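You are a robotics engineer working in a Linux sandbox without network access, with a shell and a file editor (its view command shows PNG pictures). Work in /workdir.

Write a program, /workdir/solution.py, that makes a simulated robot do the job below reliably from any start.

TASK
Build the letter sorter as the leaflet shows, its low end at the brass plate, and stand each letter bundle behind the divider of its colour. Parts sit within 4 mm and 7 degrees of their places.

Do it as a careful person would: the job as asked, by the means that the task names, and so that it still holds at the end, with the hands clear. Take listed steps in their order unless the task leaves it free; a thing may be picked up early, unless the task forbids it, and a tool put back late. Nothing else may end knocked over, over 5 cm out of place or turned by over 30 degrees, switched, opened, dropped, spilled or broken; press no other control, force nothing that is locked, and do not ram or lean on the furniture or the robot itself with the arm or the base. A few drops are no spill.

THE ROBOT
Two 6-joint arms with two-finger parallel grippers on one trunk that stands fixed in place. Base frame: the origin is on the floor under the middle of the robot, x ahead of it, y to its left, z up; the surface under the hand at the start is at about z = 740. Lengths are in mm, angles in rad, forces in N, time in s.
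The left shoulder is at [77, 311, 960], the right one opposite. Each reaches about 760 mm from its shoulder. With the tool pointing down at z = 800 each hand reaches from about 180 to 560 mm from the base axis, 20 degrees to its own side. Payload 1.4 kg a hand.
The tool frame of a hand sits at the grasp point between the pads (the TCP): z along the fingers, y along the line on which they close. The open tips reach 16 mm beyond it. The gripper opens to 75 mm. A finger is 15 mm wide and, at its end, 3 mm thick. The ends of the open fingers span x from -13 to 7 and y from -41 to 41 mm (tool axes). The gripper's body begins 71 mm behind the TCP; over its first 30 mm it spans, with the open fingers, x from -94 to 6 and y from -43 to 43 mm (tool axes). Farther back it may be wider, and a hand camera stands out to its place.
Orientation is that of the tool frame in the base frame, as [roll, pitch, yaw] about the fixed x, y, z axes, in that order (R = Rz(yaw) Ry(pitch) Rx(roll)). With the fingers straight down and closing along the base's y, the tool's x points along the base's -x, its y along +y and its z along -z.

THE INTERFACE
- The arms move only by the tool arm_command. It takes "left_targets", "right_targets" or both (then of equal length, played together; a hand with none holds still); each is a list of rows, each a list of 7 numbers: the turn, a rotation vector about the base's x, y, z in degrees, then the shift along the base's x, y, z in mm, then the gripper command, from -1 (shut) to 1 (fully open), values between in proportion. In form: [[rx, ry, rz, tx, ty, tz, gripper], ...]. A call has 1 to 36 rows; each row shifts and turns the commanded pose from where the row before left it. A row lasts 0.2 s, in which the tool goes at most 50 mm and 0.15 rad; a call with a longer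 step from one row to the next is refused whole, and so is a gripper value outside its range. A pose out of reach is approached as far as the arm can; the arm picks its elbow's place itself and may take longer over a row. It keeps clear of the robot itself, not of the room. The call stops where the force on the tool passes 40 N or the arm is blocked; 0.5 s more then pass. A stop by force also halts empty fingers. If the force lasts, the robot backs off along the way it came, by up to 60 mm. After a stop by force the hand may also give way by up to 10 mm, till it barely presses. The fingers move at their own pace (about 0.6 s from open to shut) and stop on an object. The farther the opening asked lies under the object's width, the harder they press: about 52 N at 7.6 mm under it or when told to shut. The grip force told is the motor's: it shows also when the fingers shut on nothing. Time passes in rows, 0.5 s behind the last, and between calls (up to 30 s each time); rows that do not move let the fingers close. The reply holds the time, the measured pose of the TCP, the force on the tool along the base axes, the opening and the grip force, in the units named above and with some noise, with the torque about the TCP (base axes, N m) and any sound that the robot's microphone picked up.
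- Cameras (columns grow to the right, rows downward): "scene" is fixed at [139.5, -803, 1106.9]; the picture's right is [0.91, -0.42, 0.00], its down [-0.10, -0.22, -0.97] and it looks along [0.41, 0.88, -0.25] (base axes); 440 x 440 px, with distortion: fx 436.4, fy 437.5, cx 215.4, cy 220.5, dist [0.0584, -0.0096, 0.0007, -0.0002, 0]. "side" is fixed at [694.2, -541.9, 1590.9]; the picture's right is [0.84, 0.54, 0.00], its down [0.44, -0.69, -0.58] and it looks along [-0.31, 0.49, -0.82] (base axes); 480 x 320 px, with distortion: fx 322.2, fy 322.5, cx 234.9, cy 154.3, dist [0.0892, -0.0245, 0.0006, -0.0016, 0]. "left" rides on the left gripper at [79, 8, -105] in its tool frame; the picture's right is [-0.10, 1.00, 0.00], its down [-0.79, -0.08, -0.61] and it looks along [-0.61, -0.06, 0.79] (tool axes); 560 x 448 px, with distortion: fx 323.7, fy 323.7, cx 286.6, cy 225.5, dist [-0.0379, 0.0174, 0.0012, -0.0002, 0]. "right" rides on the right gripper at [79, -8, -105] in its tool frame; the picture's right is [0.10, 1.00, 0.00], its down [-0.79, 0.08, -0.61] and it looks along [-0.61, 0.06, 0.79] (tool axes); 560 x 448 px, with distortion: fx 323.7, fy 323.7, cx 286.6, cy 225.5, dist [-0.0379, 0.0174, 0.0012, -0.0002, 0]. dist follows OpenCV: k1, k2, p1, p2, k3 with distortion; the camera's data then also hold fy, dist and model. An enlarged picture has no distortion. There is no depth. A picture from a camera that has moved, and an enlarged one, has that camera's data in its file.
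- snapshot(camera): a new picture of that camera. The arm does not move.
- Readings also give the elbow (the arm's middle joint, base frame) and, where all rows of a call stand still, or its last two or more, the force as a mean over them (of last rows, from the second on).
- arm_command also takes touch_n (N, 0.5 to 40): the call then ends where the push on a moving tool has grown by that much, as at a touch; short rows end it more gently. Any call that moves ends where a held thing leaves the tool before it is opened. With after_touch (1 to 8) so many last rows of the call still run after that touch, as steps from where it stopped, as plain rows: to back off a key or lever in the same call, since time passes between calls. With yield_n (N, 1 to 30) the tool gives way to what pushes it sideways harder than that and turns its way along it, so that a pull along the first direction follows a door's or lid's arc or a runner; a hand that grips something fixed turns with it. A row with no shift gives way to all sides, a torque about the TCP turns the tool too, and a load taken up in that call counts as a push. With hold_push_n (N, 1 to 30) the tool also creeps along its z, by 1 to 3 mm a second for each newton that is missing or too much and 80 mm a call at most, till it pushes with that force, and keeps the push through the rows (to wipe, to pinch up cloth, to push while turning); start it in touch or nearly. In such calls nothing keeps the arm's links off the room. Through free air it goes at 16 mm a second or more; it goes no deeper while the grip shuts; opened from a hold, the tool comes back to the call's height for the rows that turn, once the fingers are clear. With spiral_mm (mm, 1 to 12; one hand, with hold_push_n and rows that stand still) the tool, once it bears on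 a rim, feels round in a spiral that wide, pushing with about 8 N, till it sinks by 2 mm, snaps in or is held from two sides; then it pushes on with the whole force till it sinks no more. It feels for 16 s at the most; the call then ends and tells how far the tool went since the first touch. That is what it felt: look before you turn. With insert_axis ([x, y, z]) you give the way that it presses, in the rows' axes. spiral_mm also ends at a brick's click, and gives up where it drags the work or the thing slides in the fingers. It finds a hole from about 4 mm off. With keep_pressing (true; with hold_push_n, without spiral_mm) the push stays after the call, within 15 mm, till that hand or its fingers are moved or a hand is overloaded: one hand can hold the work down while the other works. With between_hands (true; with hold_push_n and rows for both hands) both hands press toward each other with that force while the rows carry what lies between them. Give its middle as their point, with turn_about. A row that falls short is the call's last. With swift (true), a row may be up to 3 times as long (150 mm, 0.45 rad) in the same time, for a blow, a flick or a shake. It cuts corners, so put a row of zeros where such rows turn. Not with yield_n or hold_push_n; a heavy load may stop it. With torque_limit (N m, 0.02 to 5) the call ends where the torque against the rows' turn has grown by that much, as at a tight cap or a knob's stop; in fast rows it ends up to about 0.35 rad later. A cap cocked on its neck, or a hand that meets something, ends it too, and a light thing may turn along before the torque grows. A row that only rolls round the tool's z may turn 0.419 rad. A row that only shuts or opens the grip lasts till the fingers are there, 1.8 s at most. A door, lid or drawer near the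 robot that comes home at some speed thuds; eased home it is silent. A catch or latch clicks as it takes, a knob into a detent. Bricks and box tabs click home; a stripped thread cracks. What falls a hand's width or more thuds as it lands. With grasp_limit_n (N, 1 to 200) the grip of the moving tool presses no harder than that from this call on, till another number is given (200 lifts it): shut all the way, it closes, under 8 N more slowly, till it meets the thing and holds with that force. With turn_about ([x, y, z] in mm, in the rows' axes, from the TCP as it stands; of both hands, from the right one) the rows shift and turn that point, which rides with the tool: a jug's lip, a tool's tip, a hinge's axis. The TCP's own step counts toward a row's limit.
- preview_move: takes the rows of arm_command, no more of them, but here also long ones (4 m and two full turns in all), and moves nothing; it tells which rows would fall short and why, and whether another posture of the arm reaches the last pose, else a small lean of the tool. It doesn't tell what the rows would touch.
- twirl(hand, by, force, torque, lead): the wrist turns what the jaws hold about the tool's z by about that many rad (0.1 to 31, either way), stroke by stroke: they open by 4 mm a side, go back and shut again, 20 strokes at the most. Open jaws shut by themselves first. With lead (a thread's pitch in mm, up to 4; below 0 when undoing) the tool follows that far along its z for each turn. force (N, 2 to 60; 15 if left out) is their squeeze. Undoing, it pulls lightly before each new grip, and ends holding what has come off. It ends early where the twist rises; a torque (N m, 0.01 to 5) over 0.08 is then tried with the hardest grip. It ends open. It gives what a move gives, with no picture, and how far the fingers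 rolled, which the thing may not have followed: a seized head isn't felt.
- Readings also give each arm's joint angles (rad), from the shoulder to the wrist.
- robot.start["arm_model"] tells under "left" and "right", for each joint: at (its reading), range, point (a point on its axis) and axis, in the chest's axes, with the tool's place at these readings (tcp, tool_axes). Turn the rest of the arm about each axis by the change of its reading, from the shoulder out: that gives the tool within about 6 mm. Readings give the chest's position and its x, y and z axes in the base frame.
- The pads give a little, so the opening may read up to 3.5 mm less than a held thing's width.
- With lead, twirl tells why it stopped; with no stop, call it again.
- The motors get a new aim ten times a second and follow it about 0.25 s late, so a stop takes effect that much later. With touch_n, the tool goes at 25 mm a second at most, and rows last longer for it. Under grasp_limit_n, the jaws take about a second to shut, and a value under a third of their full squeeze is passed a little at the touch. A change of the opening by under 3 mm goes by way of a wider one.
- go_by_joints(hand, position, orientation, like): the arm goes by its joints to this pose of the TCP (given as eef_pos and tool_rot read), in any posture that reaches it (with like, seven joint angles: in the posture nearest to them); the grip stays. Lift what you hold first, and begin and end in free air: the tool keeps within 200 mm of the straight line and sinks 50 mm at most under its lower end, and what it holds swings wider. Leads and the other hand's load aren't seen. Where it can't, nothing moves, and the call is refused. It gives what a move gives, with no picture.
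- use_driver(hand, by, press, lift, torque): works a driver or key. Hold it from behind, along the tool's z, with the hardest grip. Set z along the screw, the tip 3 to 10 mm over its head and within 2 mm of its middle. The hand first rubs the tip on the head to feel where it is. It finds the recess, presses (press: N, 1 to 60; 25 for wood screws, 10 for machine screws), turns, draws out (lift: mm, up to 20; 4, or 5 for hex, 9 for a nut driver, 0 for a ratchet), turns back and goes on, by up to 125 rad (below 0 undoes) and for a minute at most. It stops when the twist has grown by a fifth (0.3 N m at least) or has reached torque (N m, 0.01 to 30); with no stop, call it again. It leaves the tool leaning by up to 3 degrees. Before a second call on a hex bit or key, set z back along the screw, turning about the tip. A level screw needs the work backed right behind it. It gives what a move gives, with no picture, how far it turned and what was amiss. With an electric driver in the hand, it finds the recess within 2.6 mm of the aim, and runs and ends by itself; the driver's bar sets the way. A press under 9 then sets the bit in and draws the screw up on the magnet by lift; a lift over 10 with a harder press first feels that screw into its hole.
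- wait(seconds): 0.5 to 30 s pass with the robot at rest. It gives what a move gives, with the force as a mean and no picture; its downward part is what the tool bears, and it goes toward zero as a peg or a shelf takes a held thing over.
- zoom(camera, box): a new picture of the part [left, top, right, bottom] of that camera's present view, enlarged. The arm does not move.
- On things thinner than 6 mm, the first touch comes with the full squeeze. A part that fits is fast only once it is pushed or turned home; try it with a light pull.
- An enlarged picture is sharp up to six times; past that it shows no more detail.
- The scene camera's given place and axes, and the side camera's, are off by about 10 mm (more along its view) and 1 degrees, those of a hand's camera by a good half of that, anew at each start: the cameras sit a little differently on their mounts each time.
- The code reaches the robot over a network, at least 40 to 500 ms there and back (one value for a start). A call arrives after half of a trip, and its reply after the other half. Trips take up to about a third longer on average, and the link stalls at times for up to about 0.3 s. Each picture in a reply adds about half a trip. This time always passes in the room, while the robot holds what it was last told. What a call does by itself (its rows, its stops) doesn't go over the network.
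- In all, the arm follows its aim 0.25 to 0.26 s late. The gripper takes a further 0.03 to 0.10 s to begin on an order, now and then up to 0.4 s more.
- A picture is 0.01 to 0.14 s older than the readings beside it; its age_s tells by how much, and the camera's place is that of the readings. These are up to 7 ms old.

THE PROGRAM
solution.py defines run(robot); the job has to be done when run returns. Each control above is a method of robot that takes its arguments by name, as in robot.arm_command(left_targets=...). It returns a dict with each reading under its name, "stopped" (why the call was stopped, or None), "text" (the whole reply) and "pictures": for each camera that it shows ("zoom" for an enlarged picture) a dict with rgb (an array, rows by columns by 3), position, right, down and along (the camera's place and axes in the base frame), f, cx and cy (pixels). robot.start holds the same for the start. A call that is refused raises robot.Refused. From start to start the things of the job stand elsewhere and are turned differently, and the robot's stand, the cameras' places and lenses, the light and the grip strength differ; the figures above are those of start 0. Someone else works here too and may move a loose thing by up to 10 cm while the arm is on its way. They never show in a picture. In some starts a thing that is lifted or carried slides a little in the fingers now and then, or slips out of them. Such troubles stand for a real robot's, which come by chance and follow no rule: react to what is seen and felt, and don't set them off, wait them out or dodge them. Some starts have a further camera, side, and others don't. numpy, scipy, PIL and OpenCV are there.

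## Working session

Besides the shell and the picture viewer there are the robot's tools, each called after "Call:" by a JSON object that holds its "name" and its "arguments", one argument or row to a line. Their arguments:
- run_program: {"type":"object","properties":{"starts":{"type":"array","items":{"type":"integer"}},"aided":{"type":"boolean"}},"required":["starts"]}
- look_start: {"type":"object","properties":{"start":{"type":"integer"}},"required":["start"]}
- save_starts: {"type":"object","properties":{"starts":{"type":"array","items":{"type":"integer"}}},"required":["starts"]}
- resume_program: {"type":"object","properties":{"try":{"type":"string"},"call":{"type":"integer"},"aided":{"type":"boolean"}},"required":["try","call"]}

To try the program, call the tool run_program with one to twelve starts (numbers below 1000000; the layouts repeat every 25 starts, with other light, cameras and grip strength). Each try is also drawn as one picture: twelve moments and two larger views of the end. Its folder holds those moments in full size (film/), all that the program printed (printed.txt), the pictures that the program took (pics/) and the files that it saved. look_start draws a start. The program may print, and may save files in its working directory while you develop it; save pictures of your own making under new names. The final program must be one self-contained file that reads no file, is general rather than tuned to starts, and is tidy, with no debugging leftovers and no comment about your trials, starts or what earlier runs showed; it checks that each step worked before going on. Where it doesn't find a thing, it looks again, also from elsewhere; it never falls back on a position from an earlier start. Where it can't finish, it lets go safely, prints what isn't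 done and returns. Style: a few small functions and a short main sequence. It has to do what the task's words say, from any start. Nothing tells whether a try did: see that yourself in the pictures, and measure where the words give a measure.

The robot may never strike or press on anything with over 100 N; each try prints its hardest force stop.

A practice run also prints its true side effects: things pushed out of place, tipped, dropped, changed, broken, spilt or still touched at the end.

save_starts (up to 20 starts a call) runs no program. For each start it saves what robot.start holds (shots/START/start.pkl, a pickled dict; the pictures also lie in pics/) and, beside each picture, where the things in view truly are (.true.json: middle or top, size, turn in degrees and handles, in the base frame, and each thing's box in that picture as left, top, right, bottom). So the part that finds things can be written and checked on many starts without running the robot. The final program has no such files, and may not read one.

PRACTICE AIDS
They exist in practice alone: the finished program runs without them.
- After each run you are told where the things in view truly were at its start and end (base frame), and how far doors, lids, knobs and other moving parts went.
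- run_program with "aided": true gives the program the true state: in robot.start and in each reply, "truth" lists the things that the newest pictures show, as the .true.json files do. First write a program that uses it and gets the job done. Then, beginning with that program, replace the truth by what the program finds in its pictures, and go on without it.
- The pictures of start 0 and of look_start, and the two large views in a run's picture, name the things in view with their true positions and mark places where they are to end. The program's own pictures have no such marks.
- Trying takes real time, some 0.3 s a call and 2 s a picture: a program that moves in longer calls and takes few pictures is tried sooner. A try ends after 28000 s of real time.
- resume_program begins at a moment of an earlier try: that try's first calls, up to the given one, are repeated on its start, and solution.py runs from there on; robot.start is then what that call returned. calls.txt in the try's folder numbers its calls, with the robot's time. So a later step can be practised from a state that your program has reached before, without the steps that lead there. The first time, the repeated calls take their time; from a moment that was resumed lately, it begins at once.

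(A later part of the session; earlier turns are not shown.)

```bash
cd /workdir; cat src/f_plan.py src/g_handle.py
```

```text
# ---------------------------------------------------------------- choosing grips and places

AMPLE = 20  # mm of reach in hand beyond which more is of no use
OVERHANG = {'plinth': 10, 'holder': 60}  # how far a corner may be slid past the table's edge; a holder is taken back later


def grips_on(thing):
    """Tool poses in a thing's frame, and their awkwardness. The plinth is held by the strip beside a groove."""
    if thing.kind == 'plinth':
        spots = [pose((side * 77.6, along, 28), 90 * Z) for side in (-1, 1) for along in (-65, 0, 65)]
    elif thing.kind == 'rail':
        spots = [pose((x + 20, 0, max(38, top - thing.depth))) for x, top in zip(SLOT_X, STEP_Z[1:])]
    else:
        spots = [pose((x, 0, thing.size[2] - thing.depth)) for x in range(-66, 67, 22) if abs(x) < thing.size[0] / 2 - 12]
    leans = (0,) if thing.kind == 'plinth' else range(-40, 51, 10)
    return columns((spot @ pose(turn=way * Z) @ DOWN @ pose(turn=-lean * Y), abs(lean) / 8 + norm(spot[:2, 3]) / 25)
                   for spot in spots for way in (0, 180) for lean in leans)


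def room_for_hand(tools, opening, solids):
    """Whether the hand touches none of the solids, at each of the tool poses."""
    points = np.concatenate([apply(T, shape.samples[::2, :3]) for shape, T in solids])
    points, hand = points[points[:, 2] > TABLE + 30], hand_shape(opening, bulky=True)
    return np.array([clearance(points[norm(points - T[:3, 3], axis=1) < 170], [(hand, T)]).min(initial=9) > 1.2
                     for T in tools], bool)


def others_then(scene, part):
    """The other parts as solids, as they stand when it is the part's turn. One that leans in its slot will give way."""
    index = scene.parts.index(part)
    built = [(other.shape, scene.plinth.T @ other.place) for other in scene.parts[:index]]
    return built + [(other.shape, other.upright()) for other in scene.parts[index + 1:]]


def room_on_plinth(scene, part, grips):
    """The poses that a part may have on the plinth, and for each of them which of the grips can put it there."""
    places = np.array([part.place] + [part.place @ pose(turn=180 * Z)] * (part.kind != 'rail'))
    solids = others_then(scene, part) + solids_of([scene.plinth])
    fits = np.tile((abs(grips[:, 1, 1]) > .9) & (grips[:, 2, 2] < -.4) & (grips[:, 2, 3] > 30), (len(places), 1))
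    for place, some in zip(places, fits):
        some[some] = room_for_hand(scene.plinth.T @ place @ grips[some], part.release, solids)
    return places, fits


def ways_to_put(scene, part):
    """The grips on a part that leave room at both ends, the poses on the plinth that they lead to, their cost."""
    (grips, cost), T = grips_on(part), part.upright()
    free = room_for_hand(T @ grips, part.opening(), others_then(scene, part) + [(part.shape, T)])
    places, fits = room_on_plinth(scene, part, grips)
    place, grip = np.nonzero(fits & free)
    if not len(grip):
        raise Trouble(f'there is no room to grip the {part.name}')
    return grips[grip], places[place], cost[grip]


def spare_reach(hand, *tools):
    """The least reach in hand at the tool poses and a little above them; a lack of it counts threefold."""
    margins = [hand.reach(shifted(T, up * Z)) for T in tools for up in (0, 40)]
    least = np.min(np.broadcast_arrays(*margins), axis=0)
    return np.minimum(least, AMPLE) + 2 * np.minimum(least, 0)


def home_of(holder):
    """As a solid, the core of the place where a holder stood. It has to stay free for the holder's return."""
    core, corner = Shape(), (holder.size / 2 - 32) * (1, 1, 0)
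    core.box(-corner, corner + 20 * Z)
    return core, stepped(holder.T, -holder.dragged)


def can_slide(scene, base, step):
    """Whether a base stays on the table and off the others when it is slid by the step."""
    rim = base.shape.samples[::3, :3] * (1, 1, 0) + 10 * Z
    others = solids_of(other for other in scene.bases if other is not base)
    others += [home_of(holder) for holder in scene.holders if holder is not base]
    path = np.array([apply(stepped(base.T, step * share), rim) for share in np.linspace(0, 1, 8)])
    gaps, limit = clearance(path, others).min(1), scene.front - OVERHANG[base.kind]
    return path[-1, :, 0].min() > min(limit, path[0, :, 0].min()) and gaps.min() >= min(7, gaps[0] - 1)


def best_slide(scene, base, turns, xs, merit):
    """The slide of a base that is worth the most, by the merit of the changes of pose; None if it best stays."""
    steps = np.array([(0, 0, turn, x, y, 0) for turn in turns for x in xs for y in range(-45, 46, 15)])
    steps = steps[[not step.any() or can_slide(scene, base, step) for step in steps]]
    changes = np.array([stepped(base.T, step) @ inv(base.T) for step in steps])
    effort = norm(steps * (0, 0, 5, 1, 2, 0), axis=1)
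    best = np.argmin(effort / 25 + 8 * (effort > 0) - merit(changes[:, None]))
    return steps[best] if effort[best] else None


def plinth_slide(scene):
    """The slide that brings the places of all parts that are still to be put in into reach."""
    def merit(changes):
        total = sum(spare_reach(hand, changes[:, 0] @ scene.plinth.T @ hand.part.place @ inv(hand.hold))
                    for hand in scene.hands if hand.part)
        for part in scene.parts:
            if part.base in scene.holders:
                grips, places, cost = ways_to_put(scene, part)
                drawn_near = shifted(part.T, -X * max(0, part.T[0, 3] - 480))
                reach = spare_reach(scene.hand_for(part), drawn_near @ grips, changes @ scene.plinth.T @ places @ grips)
                total += (reach - cost / 4).max(1)
        return total / len(scene.group(scene.plinth))
    return best_slide(scene, scene.plinth, range(-30, 31, 10), range(-220, 61, 10), merit)


def holder_slide(scene, part):
    """The slide of its holder that brings a part into reach; for the last part, that takes the holder back."""
    hand, holder, (grips, places, cost) = scene.hand_for(part), part.base, ways_to_put(scene, part)

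    def reach(changes):
        past_edge = np.array([scene.front - apply(change @ holder.T, holder.corners)[:, 0].min() for change in changes[:, 0]])
        merits = spare_reach(hand, changes @ part.T @ grips) + spare_reach(hand, scene.plinth.T @ places @ grips) - cost / 4
        return merits.max(1) - np.maximum(0, past_edge - 20)

    def nearness(changes):
        astray = holder.dragged + [step_to(holder.T, change @ holder.T) for change in changes[:, 0]]
        return -norm(astray[:, 2:5], axis=1) - 100 * (abs(astray[:, 2]) > 20)

    if scene.group(holder) != [holder, part]:
        return best_slide(scene, holder, [0], range(-220, 221, 10), reach)
    if norm(holder.dragged[2:5]) > 25:
        return best_slide(scene, holder, [0, -10, 10], range(-220, 221, 10), nearness)


def best_way(scene, part):
    """The grip on a part, and the pose on the plinth that it then gets."""
    hand, (grips, places, cost) = scene.hand_for(part), ways_to_put(scene, part)
    reach = .6 * spare_reach(hand, part.T @ grips) + spare_reach(hand, scene.plinth.T @ places @ grips)
    best = np.argmax(reach - scene.shuffled(cost, 2))
    return grips[best], places[best]


def best_handle(scene, base, step):
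    """The hand, the thing and the grip by which a base is slid: its nearest part, or else the bare plinth itself."""
    thing = min(scene.group(base)[1:] or [base], key=lambda part: part.T[0, 3] + 1000 * (part.kind == 'bundle'))
    grips, cost = grips_on(thing)
    start, end = thing.T @ grips, stepped(base.T, step) @ inv(base.T) @ thing.T @ grips
    bystanders = [base] + [part for part in scene.parts if part.base is not base]
    for tools, things in ((start, scene.parts), (end, bystanders)):
        cost += 100 * ~room_for_hand(tools, thing.opening() + 4, solids_of(things))
    hands, cost = scene.hands if base is scene.plinth else [scene.hand_for(thing)], scene.shuffled(cost, 2)
    merits = np.array([spare_reach(hand, start, end) - cost - abs(start[:, 1, 3] - hand.shoulder[1]) / 100
                       - 1000 * bool(hand.part) for hand in hands])
    which, best = np.unravel_index(merits.argmax(), merits.shape)
    return hands[which], thing, grips[best]


def lookout(hand, scene, place, tool):
    """A pose from which the hand's camera sees a part at its place at a slant, well away from the tool that holds it."""
    target = apply(place, 50 * Z)
    eyes = np.mgrid[120:461:30, 220:491:30, 1020:1101:40].reshape(3, -1).T * (1, hand.side, 1)
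    poses = np.array([hand.aimed(eye, target) for eye in eyes])
    slant = np.degrees(np.arccos(abs(unit((eyes - target)[:, :2]) @ place[:2, 1])))
    room = [norm((apply(T, HAND_CORNERS)[:, None] - apply(tool, HAND_CORNERS))[..., :2], axis=-1).min() for T in poses]
    cost = abs(slant - 45) + norm(eyes - target, axis=1) / 8 + norm(poses[:, :3, 3] - hand.T[:3, 3], axis=1) / 30
    cost += np.interp(room, (0, 100, 140), (1000, 30, 0)) + 20 * np.maximum(0, 10 - hand.reach(poses))
    return poses[np.argmin(scene.shuffled(cost, 30))]


# ---------------------------------------------------------------- handling things

LIFT = 25  # takes a part clear of its slot or groove


def home_in(hand, goal, look, tolerance, out=Z):
    """Moves to the pose that goal() gives and looks, until the fingertips or the foot of the part are there.

    It always arrives from above, so that the joints' friction acts as it will on the way down.
    """
    for attempt in range(7):
        hand.go(shifted(goal(), max(10, (hand.T - goal())[:3, 3] @ out) * out), goal(), pace=15)
        look()
        points = apply(hand.hold, hand.part.corners[::2]) if hand.part else [(-15, 0, 16), (15, 0, 16)]
        off = apply(hand.T, points) - apply(hand.eased(goal()), points)
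        if norm(off - .6 * np.outer(off @ out, out), axis=1).max() < tolerance + attempt / 8:
            return
    raise Trouble(f'the {hand.name} hand does not settle where it should')


def approach(hand, scene, thing, grip):
    """Has the other hand make way, and moves to above the grip on a thing."""
    other = scene.other(hand)
    if other.side * other.T[1, 3] < 100 or thing.base not in scene.holders:
        stand_back(other, scene)
    hand.opening = thing.opening()
    hand.travel(thing.T @ grip, scene.headroom())


def eye_on(hand, scene, thing, spread=(3, 3, 3, 10, 10, 10)):
    """Measures with the hand's camera where a thing is: with its base if it has one, or else by itself."""
    if thing.base or thing in scene.bases:
        sight(hand, scene, thing.base or thing)
    else:
        view, solids = hand.look(), scene.things + [scene.other(hand)]
        if abs(unit(apply(inv(thing.T), view.T[:3, 3]) - thing.middle)[1]) < .2:
            spread = (1, .05, 1, .1, 8, .1)  # seen edge on, it tells little of where it is within its own plane
        thing.share = best_fit([view], [thing], solids, (thing, thing.T, spread, None), (6, 4), (18, 6, 4), (50, 12, 4))
    if thing.share < .35:
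        raise Lost(thing) if thing in scene.bases else Missing(thing)


def take(hand, scene, thing, grip, out=Z):
    """Comes to a thing from the direction out, and closes on it at the grip. Returns its pose in the tool frame."""
    eye_on(hand, scene, thing)
    width, clear = thing.width(grip), ((apply(thing.T, thing.corners) - (thing.T @ grip)[:3, 3]) @ out).max() + 28
    for up in [clear] + [20] * int(clear > 65):
        home_in(hand, lambda: shifted(thing.T @ grip, up * out), lambda: eye_on(hand, scene, thing),
                np.clip((hand.opening - width) / 6, .7, 2.5), out)
    hand.go(thing.T @ grip, pace=8)
    off = own_step(thing.T @ grip, hand.T) * BETWEEN_PADS
    tilted = 40 * np.sqrt(1 - min(1, abs(grip[:3, 1]).max()) ** 2)  # a slant grip shuts only as the thing is lifted
    if not -2.8 < hand.grip(0) + 1 - width < 2.8 + tilted or abs(off[5]) > 12:
        let_go(hand, thing, out)
        raise Trouble(f'the grip on the {thing.name} has failed')
    return inv(grip @ pose(off[3:], off[:3]))


def let_go(hand, thing, out=Z):
    """Opens the hand and draws it back."""
    hand.part = None
    hand.grip(np.clip(hand.width + 5, thing.release, 75))
    hand.go(shifted(hand.T, (thing.depth + 40) * out))


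def drag(hand, scene, base, goal):
    """Takes the base that the hand has hold of to the goal, in short pulls between which the hand eases its weight off."""
    start, target, hold = hand.T, goal @ inv(base.T) @ hand.T, inv(hand.T) @ base.T
    for _ in range(int(norm(step_to(start, target)[3:]) / 25) + 8):
        step = step_to(hand.T, target)
        length = norm(step[2:5] * (2, 1, 1))
        if length < 5:
            return
        step[2:5] *= min(1, 25 / length)
        step[5] = min(0, step[5]) + max(0, hand.force[2]) / 3
        hand.follow([stepped(hand.T, step)], pace=6)
        scene.move(base, stepped(start, step_to(start, hand.T) * FLAT) @ hold)


def slide(scene, base, step):
    """Drags a base over the table by the step, and looks where it has got to."""
    hand, thing, grip = best_handle(scene, base, step)
    approach(hand, scene, thing, grip)
    take(hand, scene, thing, grip)
    start = base.T
    with suppress(Trouble):
        drag(hand, scene, base, stepped(start, step))
        sight(hand, scene, base)  # the play of the handle in its slot may have left it short
        drag(hand, scene, base, stepped(start, step))
    try:
        hand.relax()
        let_go(hand, thing)
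        sight(hand, scene, base)
    except Lost:
        find_again(scene, base)
    finally:
        base.dragged += step_to(start, base.T)


def close_up(observer, scene, part):
    """A fitted view of the plinth, enlarged on it and on the part."""
    focus = np.concatenate([apply(thing.T, thing.corners) for thing in (scene.plinth, part)])
    return sight(observer, scene, scene.plinth, focus)


def watch(hand, scene):
    """Measures the part in the hand against the plinth, with the other hand's camera and with the hand's own."""
    part, plinth = hand.part, scene.plinth
    side, own = close_up(scene.other(hand), scene, part), hand.look()
    movers = [side, own, part] + scene.group(plinth)[1:]
    start, trials = [mover.T for mover in movers], []
    searches = [(radii, False, 0) for radii in ((), (6, 4), (18, 6, 4), (50, 12, 4))]
    for radii, slid, swing in searches + [((70, 16, 4), True, swing) for swing in (0, 18, -18, 36, -36)]:
        place_all(movers, start)
        part.T = hand.T @ pose(turn=swing * Y) @ hand.hold
        fit([side], [part], scene.things + [hand], [(part, part.T, (3, 4 + 6 * slid, 3, 12, 12, 12), None)], radii)
        if slid:
            lock(hand, own, scene, plinth)
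        else:
            own.T = part.T @ inv(hand.hold) @ hand.mount
        side.riders = side.riders[:1] + [(hand.shape, inv(side.T) @ own.T @ inv(hand.mount))]
        beliefs = [(side, side.T, LOOSE_VIEW, None), (own, own.T, LOOSE_VIEW, None),
                   (part, inv(own.T) @ part.T, (.7, 2, .7, 4, 1, 4), own)] + standing(scene, plinth)
        share = fit([side, own], scene.group(plinth) + [part], scene.things, beliefs, (12, 5, 4))
        trials.append(((share + part.share) / 2 * credible(hand, own), [mover.T for mover in movers]))
        side.riders = side.riders[:1]
        if trials[-1][0] > .87:
            break
    share, poses = max(trials, key=lambda trial: trial[0])
    place_all(movers, poses if share > FOUND else start)
    if share <= FOUND:
        raise Trouble(f'the {part.name} is not seen in the hand')
    hand.hold = inv(own.T @ inv(hand.mount)) @ part.T
    hand.seen_from(own)


def in_place(scene, part, aside, above):
    """Whether the corners of a part's foot lie no farther aside of and above their places, and it stands upright."""
    goal = scene.plinth.T @ part.place
    off = apply(part.T, part.corners[::2]) - apply(goal, part.corners[::2])
    return norm(off[:, :2], axis=1).max() < aside and abs(off[:, 2]).max() < above and near(part.T, goal, 9, 6.5)


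def wedged(hand, scene):
    """Looks whether the plinth hangs on a part that has just been lifted, and if so sets both down again."""
    def within(distance):
        watch(hand, scene)
        return near(hand.part.T, scene.plinth.T @ hand.part.place, distance, 15)

    with suppress(Trouble):  # a plinth off the table may not be recognised
        if not within(18):
            return False
    hand.go(shifted(hand.T, -LIFT * Z), pace=4)
    return within(35)


def insert(hand, scene, goal):
    """Lines the part in the hand up above the goal, a pose on the plinth, and lowers it. If it misses, it is lifted again."""
    part = hand.part

    def above(up):
        return shifted(scene.plinth.T @ goal @ inv(hand.hold), up * Z)

    if not near(hand.eased(above(0)), above(0), 60, 12):
        raise Trouble(f'the place of the {part.name} is out of reach')
    for up, tolerance in part.hovers:
        home_in(hand, lambda: above(up), lambda: watch(hand, scene), tolerance)
    hand.go(above(-3), pace=5)
    with suppress(Trouble):
        watch(hand, scene)
        if in_place(scene, part, 3.2 if part.kind == 'bundle' else 5.5, 11.5):  # boards drop home by themselves
            return
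    hand.relax()
    caught = max(0, apply(inv(scene.plinth.T @ goal) @ part.T, part.corners[::2])[:, 2].max())
    hand.go(above(caught), above(caught + LIFT), pace=5)  # level first, or it binds and takes along what it stands in
    if not wedged(hand, scene):
        raise Trouble(f'the {part.name} has not gone in')


def put(hand, scene):
    """Carries the part in the hand to its place on the plinth, seats it and lets go."""
    part, tool = hand.part, scene.plinth.T @ hand.part.place @ inv(hand.hold)
    # A rail catches when its far end rubs on the groove's end. After a miss, the aim goes a little to either side.
    aside = pose((.6 * np.sign(inv(hand.hold)[0, 3]) * (part.kind == 'rail'), (0, .8, -.8)[scene.troubles % 3], 0))
    if near(hand.T, shifted(tool, LIFT * Z), 30, 15):
        hand.go(shifted(hand.T, max(0, (tool - hand.T)[2, 3] + LIFT) * Z), pace=5)
    else:
        hand.travel(tool, scene.headroom())
    if not wedged(hand, scene):
        insert(hand, scene, part.place @ aside)
    part.base, part.seat = scene.plinth, part.place
    let_go(hand, part)


def put_back(hand, scene):
    """Stands the part in the hand in its slot again."""
    part, holder = hand.part, scene.holder_of(hand.part)
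    seats = [part.slot, part.slot @ pose(turn=180 * Z)]
    seat = max(seats, key=lambda seat: hand.reach(holder.T @ seat @ inv(hand.hold)))

    def above(up):
        return shifted(holder.T @ seat @ inv(hand.hold), up * Z)

    stand_back(scene.other(hand), scene)
    hand.travel(above(0), scene.headroom())
    sight(hand, scene, holder)
    home_in(hand, lambda: above(28), lambda: sight(hand, scene, holder), 1.4)
    hand.go(above(-1), pace=5)
    part.base, part.seat, part.fallen = holder, seat, False
    let_go(hand, part)


def lay_down(hand, scene):
    """Lowers the part in the hand onto the freest spot of the table and lets go."""
    part, spots = hand.part, np.mgrid[scene.front + 70:560:20, -500:501:20, TABLE + 10:TABLE + 11].reshape(3, -1).T
    low = hand.raised(pose(turn=hand.posture(hand.T)[1][0] * Z) @ DOWN, TABLE)
    tools = np.array([shifted(low, (spot - apply(low @ hand.hold, part.middle)) * (1, 1, 0)) for spot in spots])
    best = np.argmax(np.minimum(clearance(spots, solids_of(scene.bases)), 120) + 3 * spare_reach(hand, tools))
    with suppress(Trouble):
        hand.travel(tools[best], scene.headroom())
        hand.go(tools[best], pace=6)
    let_go(hand, part)
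```

```bash
cd /workdir; cat src/h_fetch.py src/i_job.py
```

```text
# ---------------------------------------------------------------- fetching a part that has fallen

def unexplained(view, scene, part):
    """For a view's coarse cells: the depth of what is known to be there, and how much better each stuff would suit."""
    (maps, rays), eye = view.coarse(), view.T[:3, 3]
    known = [thing for thing in scene.things if thing is not part]
    solids = solids_of(known) + [scene.table()] + [(shape, view.T @ T) for shape, T in view.riders]
    depths = np.array([first_hit(eye, rays, [solid]) for solid in solids])
    stuffs = [np.unique(thing.shape.samples[:, 12]).astype(int) for thing in known] + [[STUFF.index('table')]] * 2
    expected = np.array([maps[own].max(0) for own in stuffs])[depths.argmin(0), np.arange(len(rays))]
    gains = maps - np.where(np.isfinite(depths.min(0)), expected, 1)
    gains[:, -1] = 0
    return depths.min(0), gains


def colour_merit(views, scene, part):
    """A measure of how much of the unexplained colour a part would account for, by its turns and its middle's places."""
    clues, spots = [(view, *unexplained(view, scene, part)) for view in views], part.shape.spots

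    def merit(turns, places):
        R, total = turns.as_matrix().swapaxes(1, 2), 0
        points, normals = (spots[:, :3] - part.middle) @ R + places[:, None], spots[:, 3:6] @ R
        for view, depth, gains in clues:
            cells, away = view.cells(points), (points - view.T[:3, 3]) @ view.T[:3, 2]
            area = (normals * (view.T[:3, 3] - points)).sum(-1).clip(0) / away ** 3
            total += (gains[spots[:, 6].astype(int), cells] * area * (away < depth[cells] + 4)).sum(1)
        return total
    return merit


def likely_rests(views, scene, part):
    """Poses of a part, flat or aslant and near where it was, that suit the colours in the views."""
    merit, random, count = colour_merit(views, scene, part), scene.random, 4000

    def lowest(turns):
        return TABLE - ((part.corners - part.middle) @ turns.as_matrix()[:, 2].T).min(0)

    for flat, T in product((True, False, False), (part.T, scene.holder_of(part).T @ part.slot)):
        angles = random.random((count, 3)) * 360
        angles[:, :2] = (0, 90) if flat else angles[:, :2]
        turns = Rotation.from_euler('yxz', angles, degrees=True)
        heights = lowest(turns) + random.choice([0, 10, 24, 24, 100 * random.random()], count)
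        places = np.c_[apply(T, part.middle)[:2] + random.normal(0, 70, (count, 2)), heights]
        for spread in (16, 12, 9, 7, 5, 4, 3, 2):
            best = np.argsort(-merit(turns, places))[:60].repeat(20)
            wobble = random.normal(0, spread, (2, len(best), 3))
            turns = Rotation.from_rotvec(wobble[0] * (Z if flat else .7), degrees=True) * turns[best]
            places = places[best] + wobble[1]
            places[:, 2] = np.maximum(places[:, 2], lowest(turns))
        best = merit(turns, places).argmax()
        for flip in (0 * Z, 180 * X, 180 * Y, 180 * Z):
            yield pose(places[best], turns[best].as_rotvec(degrees=True)) @ pose(turn=flip) @ pose(-part.middle)


def lettering(view, scene, part):
    """How much more lettering the view shows in the upper half of a bundle's band than in the lower."""
    z, x = np.mgrid[9:82:2, -32:33:2]
    face = np.full(x.shape, 12 * np.sign(apply(inv(part.T), view.T[:3, 3])[1]))
    points = apply(part.T, np.stack([x, face, z], -1))
    free = ~view.hidden(points.reshape(-1, 3), solids_of(scene.things)).reshape(x.shape)
    roughness = abs(np.gradient(np.log(view.colours(view.project(points)).sum(-1) + 12), axis=1))
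    return ((roughness - .03) * free * np.sign(z - 45)).sum()


def make_out(views, scene, part):
    """Finds how a fallen part lies: the pose, resting on something, at which the views show most of its edges."""
    holder, trials = scene.holder_of(part), [(0, part.T)]
    others = solids_of(other for other in scene.parts if other is not part)
    around = others + solids_of(scene.bases) + [scene.table()]
    toppled = [holder.T @ part.slot @ pose((0, aside, 15 + abs(tilt) / 30), tilt * X)
               for aside in (-20, 0, 20) for tilt in (-90, -50, -20, 20, 50, 90)]
    for T in [holder.T @ part.slot, scene.plinth.T @ part.place, *toppled, *likely_rests(views, scene, part)]:
        part.T = T
        share = best_fit(views, [part], scene.things, (part, T, (6, 6, 6, 12, 12, 12), None), (30, 10, 4), (8, 4))
        shown = sum(len(visible_edges(view, part.shape, part.T, solids_of(scene.things))) for view in views)
        points = apply(part.T, part.shape.points())
        possible = clearance(points, around).min() < 6 < np.median(clearance(points, others)) + 3
        trials.append(((share - .5) * shown * possible, part.T))
    evidence, found = max(trials, key=lambda trial: trial[0])
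    part.T = found if evidence > 15 else trials[0][1]
    if evidence <= 15:
        raise Trouble(f'the {part.name} cannot be found')
    if part.kind == 'bundle' and sum(lettering(view, scene, part) for view in views) < 0:
        part.T = part.T @ pose(part.size[2] * Z, 180 * Y)
    for (base, seat), turn in product(((holder, part.slot), (scene.plinth, part.place)), (0, 180)):
        if near(part.T, base.T @ seat @ pose(turn=turn * Z), 8, 7):
            part.base, part.seat = base, seat @ pose(turn=turn * Z)


def locate(scene, part):
    """Looks from three places for a part that has fallen, and notes how it lies."""
    spot, views = np.r_[apply(part.T, part.middle)[:2], TABLE + 40], []
    hand, bases = scene.hands[int(spot[1] < 0)], sorted(scene.bases, key=lambda base: norm(base.T[:3, 3] - spot))
    spot[0] = min(spot[0], (spot[0] + bases[0].T[0, 3]) / 2)  # the nearest base has to show too
    eyes = np.mgrid[100:spot[0] - 20:40, -250:251:50, 1040:1101:30].reshape(3, -1).T + spot[1] * Y
    poses = np.array([hand.aimed(eye, spot) for eye in eyes])
    cost = scene.shuffled(norm(eyes - spot, axis=1) + 20 * np.maximum(0, 10 - hand.reach(poses)), 40)
    stand_back(scene.other(hand), scene)
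    hand.opening = 75
    for _ in range(3):
        hand.travel(poses[cost.argmin()], scene.headroom())
        cost += 2 * np.maximum(0, 220 - norm(eyes - eyes[cost.argmin()], axis=1))
        if not views:
            with suppress(Lost):
                sight(hand, scene, bases[1])
            views.append(sight(hand, scene, bases[0]))
        elif lock(hand, view := hand.look(), scene, bases[0]) > SEEN:
            views.append(view)
    make_out(views, scene, part)


def rim_grips(part, depth):
    """Grips from all round a part's rim, and their awkwardness."""
    samples, solid = part.shape.samples, [(part.shape, np.eye(4))]
    rows = list(zip(*grips_on(part))) if depth == part.depth else []
    for x, _, z, *_, out_x, _, out_z in samples[(samples[:, 10] > .9) & (abs(samples[:, 7]) < .1)][::4, :9]:
        for lean, way in product(range(-40, 41, 20), (0, 180)):
            grip = pose((x, 0, z), Y * bearing((-out_z, -out_x))) @ pose(depth * Z, lean * Y) @ pose(turn=way * Z)
            if clearance(apply(grip, [(-9, 0, 5), (12, 0, 5), (0, 0, 18)]), solid).max() < 0:
                rows.append((grip, abs(lean) / 20 + norm(grip[:3, 3] - part.middle) / 25))
    (grips, cost), aloft = columns(rows), pose(2 * TABLE * Z)
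    free = room_for_hand(aloft @ grips, part.wide, [(part.shape, aloft)])
    return grips[free], cost[free]


def loose_grips(part):
    """Rim grips, deep or shallow and aslant, and pinches across the edges of a board: each with its slant and cost."""
    rows = [(grip, np.eye(4), cost) for grip, cost in zip(*rim_grips(part, part.depth))]
    for (grip, cost), slant in product(zip(*rim_grips(part, 2)), (0, -22, 22)):
        rows.append((grip, pose(7 * Z, slant * X) @ pose(-7 * Z), cost + 6 + abs(slant) / 2))
    for (spot, turn), side, way in product(PINCHES.get(part.kind, ()), (-90, 90), (0, 180)):
        rows.append((pose(spot, side * X) @ pose(turn=(turn + way) * Z) @ pose((1, 0, -9.5)), np.eye(4), 14))
    return columns(rows)


def gap_on_the_way(tool, opening, solids):
    """How near the hand comes to the solids on its way in along the fingers."""
    hand, way = hand_shape(opening, bulky=True), [tool @ pose(-back * Z) for back in (0, 30, 70, 110)]
    gap = clearance(np.concatenate([apply(T, hand.points()) for T in way]), solids).min()
    points = np.concatenate([apply(T, shape.points()) for shape, T in solids])
    return min(gap, clearance(points, [(hand, T) for T in way]).min()) if gap > 0 else gap


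def alone_between_fingers(scene, part, tool, opening):
    """Whether the fingers would close on no other part."""
    space = apply(tool, np.mgrid[-20:10:7, -opening / 2:opening / 2:3, -14:17:5].reshape(3, -1).T)
    return clearance(space, solids_of(other for other in scene.parts if other is not part)).min() > 2


def with_room(merits, gap, ample):
    """The merits of the better choices, less what each lacks of an ample gap. Those with hardly any gap drop out."""
    rated = np.full(len(merits), -np.inf)
    for index in np.argsort(-merits)[:500]:
        if merits[index] > max(rated.max() - 4, -70) and (share := min(1, gap(index) / ample)) > .3:
            rated[index] = merits[index] - 20 * (1 - share)
    return rated


def best_places(hand, scene, part, grips):
    """For each grip on a part: the pose on the plinth that the hand can best give it, and the reach in hand there."""
    places, fits = room_on_plinth(scene, part, grips)
    reach = np.where(fits, spare_reach(hand, scene.plinth.T @ places[:, None] @ grips), -200)
    return places[reach.argmax(0)], reach.max(0)


def best_fetch(scene, part):
    """The merit, the hand, the grip, its slant and the opening with which a fallen part is best picked up."""
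    (grips, slants, cost), solids = loose_grips(part), solids_of(scene.things) + [scene.table()]
    tools, pinch = part.T @ grips @ slants, abs(grips[:, 1, 1]) < .5
    wide = part.wide - np.clip(3 * scene.troubles - 6, 0, 10)  # narrower with each failure, to fit in beside a neighbour
    openings = np.where(pinch, PINCH_WIDTH.get(part.kind, 0) + (4 if part.kind == 'divider' else 12), wide)
    cost, backed = scene.shuffled(cost + 12 * tools[:, 2, 2], 3), np.where(pinch[:, None, None], tools, tools @ pose(-70 * Z))
    merits = np.array([spare_reach(hand, tools, backed) - cost
                       + 12 * (best_places(hand, scene, part, grips)[1] > 0) for hand in scene.hands])

    def gap(index):
        if not alone_between_fingers(scene, part, tools[index], openings[index]):
            return 0
        return gap_on_the_way(tools[index] @ pose(-13 * Z * pinch[index]), openings[index], solids) + scene.leeway()

    rated = with_room(merits.max(0) + 10 * scene.troubles, gap, 4)
    best = rated.argmax()
    return rated[best], scene.hands[merits[:, best].argmax()], grips[best], slants[best], openings[best]


def way_to_rim(scene, part, base):
    """The next push on a bundle that lies flat on a base: first till it overhangs the far rim, then till it tips."""
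    way = max((X, -X, Y, -Y), key=lambda way: base.T[0, :3] @ way)
    length = abs(base.size @ way) / 2 + 7 - apply(inv(base.T) @ part.T, part.middle) @ way
    shift = base.T[:3, :3] @ way * np.clip(length if length < 20 else length - 10, 3, 70)
    path = apply(part.T, part.shape.points()) + np.linspace(6 * Z, 6 * Z + shift, 8)[:, None]
    around = solids_of(thing for thing in scene.things if thing is not part)
    if part.kind != 'bundle' or abs(part.T[2, 1]) < .98 or path[..., 2].min() < TABLE + 20 or clearance(path, around).min() < 0:
        raise Trouble(f'the {part.name} lies where it cannot be gripped')
    return shift


def pushing_poses(hand, scene, part, shift):
    """The poses at which the shut fingers begin and end a push on a flat bundle's edge."""
    middle, fingers = apply(part.T, part.middle) - 4 * Z, hand_shape(0).points()
    around, rows = solids_of(thing for thing in scene.things if thing is not part), []
    for lean, back, turn in product(sorted(range(-24, 25, 6), key=abs), range(90, 50, -2), (90, -90)):
        start = pose(middle - back * unit(shift), (bearing(shift) + turn) * Z) @ DOWN @ pose(turn=lean * X) @ pose(-16 * Z)
        gap = clearance(apply(start, fingers), solids_of([part])).min()
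        if gap < 9 and min(gap, gap_on_the_way(start, 0, around) if gap > 0 else 0) + scene.leeway() > 3:
            rows.append((start, shifted(start, shift + gap * unit(shift))))
    if not rows:
        raise Trouble(f'there is no room to push the {part.name}')
    return max(rows, key=lambda row: spare_reach(hand, *row))


def push_to_rim(scene, part):
    """Pushes a bundle that lies flat on a base toward the rim, so that a finger can get under it."""
    middle = apply(part.T, part.middle)
    hand, base = scene.hands[int(middle[1] < 0)], min(scene.bases, key=lambda base: clearance(middle, solids_of([base])))
    shift = way_to_rim(scene, part, base)
    start, end, lying = inv(base.T) @ [*pushing_poses(hand, scene, part, shift), part.T]
    stand_back(scene.other(hand), scene)
    hand.opening = 0
    hand.travel(base.T @ start, scene.headroom())
    home_in(hand, lambda: shifted(base.T @ start, 30 * Z), lambda: sight(hand, scene, base), 2)
    hand.go(base.T @ start, pace=5)
    for _ in range(8):
        rest = step_to(hand.T, base.T @ end)[3:]
        if rest @ unit(shift) < 1.5 or not near(hand.read, hand.aim, 15, 5):
            break
        step = rest * min(.8, 25 / norm(rest))
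        hand.go(shifted(hand.T, step), pace=4)
        part.T = shifted(base.T @ lying, (shift - rest + step) * (1, 1, 0))
        with suppress(Lost):
            sight(hand, scene, base)
    hand.relax()
    hand.go(shifted(hand.T, 60 * Z - 5 * unit(shift)), pace=6)


def descend(hand, scene, goal):
    """Travels to above the goal, and comes down toward it as far as there is ample room."""
    hand.travel(goal, scene.headroom())
    solids = solids_of(scene.things) + [scene.table()]
    way = [shifted(goal, up * Z) for up in np.arange(0, hand.T[2, 3] - goal[2, 3] - 15, 15)[::-1]]
    if free := list(takewhile(lambda T: gap_on_the_way(T, hand.opening, solids) > 25, way)):
        hand.go(free[-1], pace=20)


def take_loose(hand, scene, part, grip, opening):
    """Takes a part that stands in no base, after a look at it from aside."""
    tool, hand.opening = part.T @ grip, opening
    away = 2 * unit(tool[:3, 3] - apply(scene.other(hand).T, -120 * Z)) + (0, hand.side, 1)
    asides = [tool @ pose((0, aside * np.sign(away @ tool[:3, 1]), -100)) for aside in (80, 55, 30, 0)]
    descend(hand, scene, max(asides, key=lambda T: min(hand.reach(T), -10)))
    eye_on(hand, scene, part, (4, 4, 4, 14, 14, 14))
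    descend(hand, scene, part.T @ grip @ pose(-80 * Z))
    out = -(part.T @ grip)[:3, 2]
    try:
        hand.hold = take(hand, scene, part, grip, out)
    except Trouble:
        hand.go(shifted(hand.T, 40 * out))
        raise
    hand.part = part


def check_hold(hand, scene):
    """Looks how the part sits in the hand; it may have swung about the line on which the fingers close."""
    part = hand.part
    with suppress(Missing):  # edge on, it may show too little of itself
        eye_on(hand, scene, part, (*(2 + 10 * abs(hand.hold[1, :3])), 6, 6, 6))
        hand.hold = stepped(hand.hold, step_to(hand.hold, inv(hand.T) @ part.T) * BETWEEN_PADS)
    hand.carry_along()


def meeting(giver, scene, part):
    """The pose in the air in which a part is best handed over, and the grip by which the other hand takes it."""
    taker, (grips, cost), count = scene.other(giver), rim_grips(part, part.depth), 20000
    holding = [(hand_shape(giver.width, bulky=True), inv(giver.hold))]
    worth = np.maximum(best_places(taker, scene, part, grips)[1], -40) - scene.shuffled(cost, 5)
    worth = with_room(worth, lambda i: gap_on_the_way(grips[i], part.wide, holding), 70)
    poses, trials = np.tile(np.eye(4), (count, 1, 1)), []
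    poses[:, :3, :3] = Rotation.from_quat(scene.random.normal(size=(count, 4))).as_matrix()
    poses[:, :3, 3] = scene.random.uniform((250, -100, 60), (480, 100, 180), (count, 3)) + scene.headroom() * Z
    for best in np.argsort(-worth)[:12]:
        given, taken = poses @ inv(giver.hold), poses @ grips[best]
        outline = np.r_[apply(inv(giver.hold), giver.outline()), apply(grips[best], HAND_CORNERS)]
        too_low = (poses[:, 2, :3] @ outline.T).min(1) + poses[:, 2, 3] < scene.headroom()
        between_wrists = ((given - taken) @ WRIST)[:, 1] * giver.side
        merit = spare_reach(giver, given, given @ pose(-70 * Z)) + spare_reach(taker, taken, taken @ pose(-100 * Z)) + worth[best]
        merit += np.minimum(between_wrists, 350) / 10 - 15 * (given + taken)[:, 2, 2] - 500 * too_low
        trials.append((merit.max(), poses[merit.argmax()], grips[best]))
    merit, T, grip = max(trials, key=lambda trial: trial[0])
    if merit == -np.inf:
        raise Trouble(f'the {part.name} leaves no room for the other hand')
    return T, grip


def hand_over(giver, scene, part):
    """Passes a part to the other hand."""
    taker = scene.other(giver)
    stand_back(taker, scene)
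    T, grip = meeting(giver, scene, part)
    giver.travel(T @ inv(giver.hold), scene.headroom())
    check_hold(giver, scene)
    take_loose(taker, scene, part, grip, part.wide)
    let_go(giver, part, -giver.T[:3, 2])
    stand_back(giver, scene)


def fetch(scene, part):
    """Finds a fallen part, and picks it up unless it stands in a base."""
    for _ in range(5):
        locate(scene, part)
        if part.base:
            return
        merit, hand, grip, slant, opening = best_fetch(scene, part)
        if merit > -np.inf:
            stand_back(scene.other(hand), scene)
            take_loose(hand, scene, part, grip @ slant, opening)
            hand.hold = slant @ hand.hold
            return
        push_to_rim(scene, part)
    raise Trouble(f'the {part.name} lies where it cannot be gripped')


def retrieve(scene, part):
    """Gets hold of a fallen part, and passes it from hand to hand till it is held so that it can go in."""
    if not scene.hand_with(part):
        fetch(scene, part)
    for _ in range(3):
        if hand := scene.hand_with(part):
            hand.go(hand.raised(hand.T, scene.headroom()), pace=8)
            check_hold(hand, scene)
            (place,), (reach,) = best_places(hand, scene, part, inv(hand.hold)[None])
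            if reach < -30 - 30 * scene.leeway():
                hand_over(hand, scene, part)
                continue
            part.place = place
        part.fallen = False
        return
    raise Trouble(f'the {part.name} is not held so that it can go in')


# ---------------------------------------------------------------- the job

def arrange(scene, part):
    """Slides the plinth and the part's holder as far as it takes to have both in reach."""
    for _ in range(5):
        settled = scene.arranged is not None and near(scene.arranged, scene.plinth.T, 30, 10)
        if not settled and (step := plinth_slide(scene)) is not None:
            slide(scene, scene.plinth, step)
        elif part.base in scene.holders and (step := holder_slide(scene, part)) is not None:
            slide(scene, part.base, step)
            scene.arranged = None
        else:
            break
    scene.arranged = scene.plinth.T


def build(scene, part):
    """Puts a part in, from its holder or from wherever an earlier attempt has left it, and checks it."""
    if part.fallen:
        retrieve(scene, part)
    elif scene.troubles == 5 and scene.hand_with(part):
        put_back(scene.hand_with(part), scene)
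    hand, plinth = scene.hand_for(part), scene.plinth
    observer = scene.other(hand)
    arrange(scene, part)
    if not hand.part:
        grip, part.place = best_way(scene, part)
        hand.hold = inv(grip)
        approach(hand, scene, part, grip)
    observer.opening, place = 75, plinth.T @ part.place
    observer.travel(lookout(observer, scene, place, place @ inv(hand.hold)), scene.headroom())
    if not hand.part:
        hand.hold = take(hand, scene, part, grip)
        hand.part, part.base = part, None
        hand.go(shifted(hand.T, LIFT * Z), pace=6)
    sight(observer, scene, plinth)
    put(hand, scene)
    close_up(observer, scene, part)
    if part.share < .3 or not in_place(scene, part, 4, 3.5):
        raise Trouble(f'the {part.name} has not stayed in its place')


def recover(scene, trouble):
    """Finds out how things stand after a trouble."""
    for hand in scene.hands:
        if (part := hand.part) and hand.width < 1:
            part.T = shifted(part.T, Z * (TABLE - apply(part.T, part.corners)[:, 2].min()))
            part.fallen, hand.part = True, None
    if isinstance(trouble, Missing) and not scene.hand_with(trouble.part):
        trouble.part.fallen, trouble.part.base = True, None
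    scene.arranged = None
    if isinstance(trouble, Lost):
        find_again(scene, trouble.base)


def persist(task, scene, *arguments):
    """Does a task, and after a trouble takes stock and tries again."""
    last = None
    for scene.troubles in range(12):
        try:
            if last:
                recover(scene, last)
            return task(scene, *arguments)
        except Trouble as trouble:
            print(f'Trouble: {trouble}.')
            last = trouble
    raise last


def misplaced(scene):
    """The parts that neither hand's camera shows in their places."""
    doubtful = scene.parts
    for hand in scene.hands:
        stand_back(scene.other(hand), scene)
        place = scene.plinth.T @ doubtful[-1].place
        hand.opening = 75
        hand.travel(lookout(hand, scene, place, scene.other(hand).T), scene.headroom())
        sight(hand, scene, scene.plinth)
        close_up(hand, scene, doubtful[-1])
        doubtful = [part for part in doubtful if part.share < .25 or not in_place(scene, part, 5, 5)]
        if not doubtful:
            break
    return doubtful


def withdraw(scene):
    """Sets down what the hands still hold, and takes them clear of the work."""
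    for hand in scene.hands:
        with suppress(Trouble):
            if hand.part and hand.width > 1 and not hand.part.fallen:
                put_back(hand, scene)
        with suppress(Trouble):
            if hand.part and hand.width > 1:
                lay_down(hand, scene)
        with suppress(Trouble):
            hand.part = None
            stand_back(hand, scene)


def run(robot):
    scene = Scene(robot)
    undone = list(scene.parts)
    try:
        persist(survey, scene)
        for part in scene.parts:
            persist(build, scene, part)
            undone.remove(part)
        undone = persist(misplaced, scene)
    except Exception as trouble:  # whatever it was, the hands must still let go
        print(f'Giving up: {trouble}.')
    withdraw(scene)
    print('Not in place: ' + ', '.join(part.name for part in undone) + '.' if undone else 'The sorter is built and filled.')
```

```bash
cd /workdir; for s in 303 307 308; do echo == $s; cat runs/053_start$s/printed.txt | head -20; done; cat dev/lg.sh; cat dev/dbg.py
```

```text
== 303
Trouble: the red divider has not stayed in its place.
Trouble: the red divider has not gone in.
Trouble: the red divider has not stayed in its place.
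The sorter is built and filled.
calls 519 t 1004.2 cpu 283
== 307
Trouble: the plinth is not where it was.
Trouble: the first rail has not gone in.
Trouble: the first rail has not gone in.
Trouble: the first rail has not gone in.
The sorter is built and filled.
calls 437 t 758.1 cpu 103
== 308
Trouble: the first rail has not gone in.
Trouble: the blue bundle has not gone in.
Trouble: the blue bundle has not gone in.
Trouble: the blue bundle has not gone in.
Trouble: the blue bundle has not gone in.
The sorter is built and filled.
calls 539 t 920.5 cpu 150
#!/bin/bash
# usage: lg.sh rundir from to
awk -v a=$2 -v b=$3 '($1>=a && $1<=b)' /workdir/runs/$1/log.txt | grep -v -e ' sight ' -e '!! build' -e '!! retr' -e '!! take_l' -e recover -e ' build' -e locate -e 'make_out 3' -e 'slide None' -e '!! follow' -e STOPPED | cut -c1-170 | awk '!(/follow/ && /F \[ *-?[0-4] -?[0-4] -?[0-4]\]/)'
# ---- development only
import time as _t, pickle as _pk, traceback as _tb
np.set_printoptions(precision=1, suppress=True, linewidth=200, legacy='1.25')
def heading(T): return bearing(T[:, 0])
_log = open('log.txt', 'w')
_S = SimpleNamespace(n=0, t=0, truth={}, scene=None, depth=0, ov=0, last=None, shares=[])
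def L(*a): print('%3d %4.0f' % (_S.n, _S.t), ' ' * _S.depth, ' '.join(' '.join(map(str, a)).split()).replace('[ ', '[').replace(' ]', ']').replace('-0. ', '0 ').replace('. ', ' ').replace('.]', ']'), file=_log, flush=True)
class Spy:
    def __init__(s, r):
        s.r = r; s.start = r.start; s.Refused = r.Refused; s.keep(r.start)
    def keep(s, rep):
        tr = rep.get('truth')
        if tr:
            tr = tr['things'] if isinstance(tr, dict) and 'things' in tr else tr
            _S.truth = tr
    def __getattr__(s, k):
        f = getattr(s.r, k)
        def g(**kw):
            rep = f(**kw); _S.n += 1; _S.t = rep.get('t', _S.t); s.keep(rep); _S.last = rep
            if rep.get('stopped') and 'left the tool' in rep['stopped']: print('DROP', _S.n, [(h.part.name, h.T[:3, 3].round()) for h in _S.scene.hands if h.part], rep['stopped'][:18])
            if rep.get('stopped'): L('STOPPED', rep['stopped'], rep['text'][:200].replace('\n', ' | '))
            if k == 'arm_command':
                for line in rep['text'].split('\n'):
                    if 'out of reach' in line: L('TEXT', line[:300], [np.round(v, 2).tolist() for kk, v in rep.items() if 'joint angles' in kk])
                for line in rep['text'].split('\n'):
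                    if 'sound' in line.lower() or 'heard' in line.lower(): L('SOUND', line[:200])
            return rep
        return g
def overlay(view, things, solids, k=2):
    im = cv2.resize(np.clip(view.rgb[..., ::-1], 0, 255).astype(np.uint8), None, fx=k, fy=k, interpolation=cv2.INTER_CUBIC)
    for t in things:
        s = visible_edges(view, t.shape, t.T, [(o.shape, o.T) for o in solids])
        if not len(s): continue
        off, st, g, w = edge_candidates(view, s, 4)
        ok = ((abs(off) < 1.3) & (st > .15)).any(1)
        for u, o in zip((view.project(s[:, :3]) + .5) * k - .5, ok): cv2.circle(im, tuple(np.round(u * 4).astype(int)), 4, (0, 255, 0) if o else (255, 0, 255), -1, 8, 2)
    return im
def true_T(thing):
    name = {'plinth': 'sorter plinth', 'first rail': 'stepped rail', 'second rail': 'stepped rail'}.get(thing.name, thing.name.replace(' bundle', ' letter bundle'))
    c = [t for t in _S.truth if t['name'] == name]
    if not c: return None
    t = min(c, key=lambda t: norm(np.array(t['centre']) - apply(thing.T, Z * t['size'][2] / 2)))
    return t
def rel_err(part):
    "estimate minus truth of the part's middle, in the plinth's frame"
    pl = _S.scene.plinth; a, b = true_T(part), true_T(pl)
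    if not a or not b: return ''
    P = on_table(*b['centre'][:2], b['yaw'])
    tr = apply(inv(P), a['centre']); es = apply(inv(pl.T) @ part.T, Z * a['size'][2] / 2)
    return 'err %s yaw %.1f tilt %s' % (es - tr, (heading(inv(pl.T) @ part.T) - a['yaw'] + b['yaw'] + 90) % 180 - 90, a['tilt'])
def base_err(base):
    a = true_T(base)
    if not a: return ''
    return 'err %s %.1f' % (base.T[:2, 3] - a['centre'][:2], (heading(base.T) - a['yaw'] + 180) % 360 - 180)
def wrap(name, before=None, after=None, owner=None):
    f = getattr(owner, name) if owner else globals()[name]
    def g(*a, **k):
        if before: L(name, before(*a, **k))
        _S.depth += bool(before)
        try: r = f(*a, **k)
        except Trouble as e:
            L('!!', name, e); raise
        finally: _S.depth -= bool(before)
        if after:
            o = after(r, *a, **k)
            if o is not None: L(name, o)
        return r
    setattr(owner, name, g) if owner else globals().__setitem__(name, g)
_fits = []
def _fit_after(r, views, things, solids, beliefs, radii):
    _fits.append((r, views, things, solids)); del _fits[:-6]
def _save(tag, views, things, solids):
    for i, v in enumerate(views):
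        cv2.imwrite('ov_%03d_%s%d.jpg' % (_S.n, tag, i), overlay(v, things, solids, 1.5), [1, 88])
def _dump(tag, **k):
    sc = _S.scene
    _pk.dump(dict(T={t.name: t.T for t in sc.things}, base={t.name: t.base and t.base.name for t in sc.things}, seat={t.name: t.seat for t in sc.things}, truth=_S.truth,
                  place={t.name: t.place for t in sc.things}, fallen={t.name: t.fallen for t in sc.things}, dragged={t.name: t.dragged for t in sc.things}, front=sc.front, arranged=sc.arranged,
                  hands={h.name: dict(opening=h.opening, given_mount=h.given_mount, lens={k: v for k, v in h.lens.items() if k != 'rgb'}, T=h.T, read=h.read, mount=h.mount, balance=h.balance, width=h.width, hold=h.hold, part=h.part and h.part.name) for h in sc.hands}, **k),
             open('st_%03d_%s.pkl' % (_S.n, tag), 'wb'))
def _sight_after(v, hand, scene, base, *a, **k):
    if v is None: return '%s %s None' % (hand.name, base.name)
    _save('s', [v], scene.group(base), scene.things + [scene.other(hand)]); _dump('s', view=v.T)
    return '%s %s %.2f (%s) e %s %s' % (hand.name[0], base.name[:6], _S.share, ' '.join('%d' % (10 * t.share) for t in scene.group(base)), hand.error, base_err(base))
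def _watch_after(res, hand, scene, *a, **k):
    r, views, things, solids = _fits[-1]; part = hand.part or things[-1]
    _save('w', views, things, solids); _dump('w', views=[v.T for v in views])
    off = own_step(scene.plinth.T @ part.place, part.T)
    f = _S.last.get(hand.name + '_ft_force')
    return '%.2f %.2f off %s hold %s %s' % (part.share, r, off, own_step(_S.hold0, hand.hold), rel_err(part))
def _take_after(r, hand, scene, thing, grip, *a, **k):
    _S.hold0 = inv(grip)
    return 'width %.1f off %s' % (hand.width, own_step(thing.T @ grip, hand.T))
def _follow_after(r, hand, poses, *a, **k):
    return '%s %d -> %s lag %s F %s' % (hand.name[0], len(poses), hand.T[:3, 3], step_to(hand.read, hand.aim), np.array(_S.last[hand.name + '_ft_force']).round())
wrap('fit', after=_fit_after)
wrap('lock', after=lambda r, *a, **k: (setattr(_S, 'share', r), _S.shares.append(r))[0])
wrap('calibrate', after=lambda r, h: '%s %s %s' % (h.name, r, own_step(h.given_mount, h.mount)))
wrap('search', after=lambda r, h, v, sc, b, *a: (_save('f', [v], sc.group(b), sc.things), '%s %s %s %s %s' % (b.name, r, b.T[:2, 3], round(heading(b.T)), base_err(b)) + ' shares ' + ' '.join('%.2f' % x for x in _S.shares[-6:]))[1])
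_sight0 = sight
def sight(hand, scene, base, *a, **k):
    try: return _sight0(hand, scene, base, *a, **k)
    except Lost:
        v = _fits[-1][1][0]; _save('x', [v], scene.group(base), scene.things); _dump('x', view=hand.T @ hand.mount); L('lost %.2f' % _S.share, base_err(base)); raise
wrap('sight', after=_sight_after)
wrap('watch', after=_watch_after)
wrap('table_front', after=lambda r, *a: r)
wrap('face_brass_plate', before=lambda sc: '', after=lambda r, sc: base_err(sc.plinth))
wrap('take', before=lambda h, sc, t, g, *a, **k: '%s %s x %d lean %d' % (h.name, t.name, g[0, 3], np.degrees(np.arcsin(-g[2, 0]))), after=_take_after)
wrap('slide', before=lambda sc, b, s: '%s %s' % (b.name, s), after=lambda r, sc, b, s: 'dragged %s' % b.dragged)
wrap('square_up', after=lambda r, sc: '%s %s %s' % (sc.hands[0].error, sc.hands[1].error, base_err(sc.plinth)))
wrap('plinth_slide', after=lambda r, sc: str(r))
def persist(task, scene, *a, _p=persist):
    try: return _p(task, scene, *a)
    except Trouble: raise
    except Exception: L(_tb.format_exc()); raise
wrap('recover', before=lambda *a: '')
def _gd(g): return 'at %s z %s y %s' % (g[:3, 3], (10 * g[:3, 2]).round(), (10 * g[:3, 1]).round())
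def _abs_err(part):
    t = true_T(part)
    return 'mid %s y %s z %s' % (apply(part.T, part.corners.mean(0)), 10 * part.T[:3, 1], 10 * part.T[:3, 2]) + (' true %s tilt %s' % (t['centre'], t['tilt']) if t else '')
wrap('make_out', before=lambda v, sc, p: (_dump('M', views=[x.T for x in v], part=p.name), _pk.dump([(x.rgb.astype(np.float16), x.f, x.centre, x.T, x.riders and (x.riders[0][0].boxes, x.riders[0][1])) for x in v], open('views_%03d.pkl' % _S.n, 'wb')), len(v))[2], after=lambda r, v, sc, p: (_save('m', v, [p], sc.things), _dump('m', views=[x.T for x in v]), '%s %s' % (p.base and p.base.name, _abs_err(p)))[2])
wrap('best_fetch', after=lambda r, sc, p: '%.0f %s %s slant %.1f open %s world %s %s' % (r[0], r[1].name, _gd(r[2]), r[3][1, 2], r[4], _gd(p.T @ r[2] @ r[3]), r[1].posture(p.T @ r[2] @ r[3])[1].round()))
wrap('meeting', after=lambda r, g, sc, p: '%s giver %s taker %s' % (_gd(r[1]), g.posture(r[0] @ inv(g.hold))[1].round(), sc.other(g).posture(r[0] @ r[1])[1].round()))
wrap('check_hold', after=lambda r, h, sc: '%s' % own_step(_S.hold0, h.hold))
for _n in ('locate', 'hand_over', 'take_loose', 'retrieve', 'push_to_rim', 'put_back', 'lay_down', 'misplaced'): wrap(_n, before=lambda *a: '')
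_eye0 = eye_on
def eye_on(hand, scene, thing, *a):
    T = thing.T
    try: _eye0(hand, scene, thing, *a)
    finally:
        if not thing.base and thing not in scene.bases:
            v = _fits[-1][1][0]; _save('e', [v], [thing], scene.things + [scene.other(hand)]); _dump('e', view=v.T)
            L('eye_on %s %.2f moved %s %s' % (hand.name[0], thing.share, own_step(T, thing.T), _abs_err(thing)))
wrap('put', before=lambda h, *a: h.part.name)
wrap('let_go', before=lambda h, *a: '')
wrap('build', before=lambda sc, p: p.name)
wrap('follow', after=_follow_after, owner=Hand)
wrap('grip', after=lambda r, h, o: '%s %s -> %.1f' % (h.name[0], o, r), owner=Hand)
wrap('__init__', after=lambda r, sc, *a: setattr(_S, 'scene', sc), owner=Scene)
_run = run
def run(robot):
    t0 = _t.process_time()
    try: _run(Spy(robot))
    except Exception: print(_tb.format_exc()[-60:]); L(_tb.format_exc())
    print('calls', _S.n, 't', _S.t, 'cpu %d' % (_t.process_time() - t0))
```

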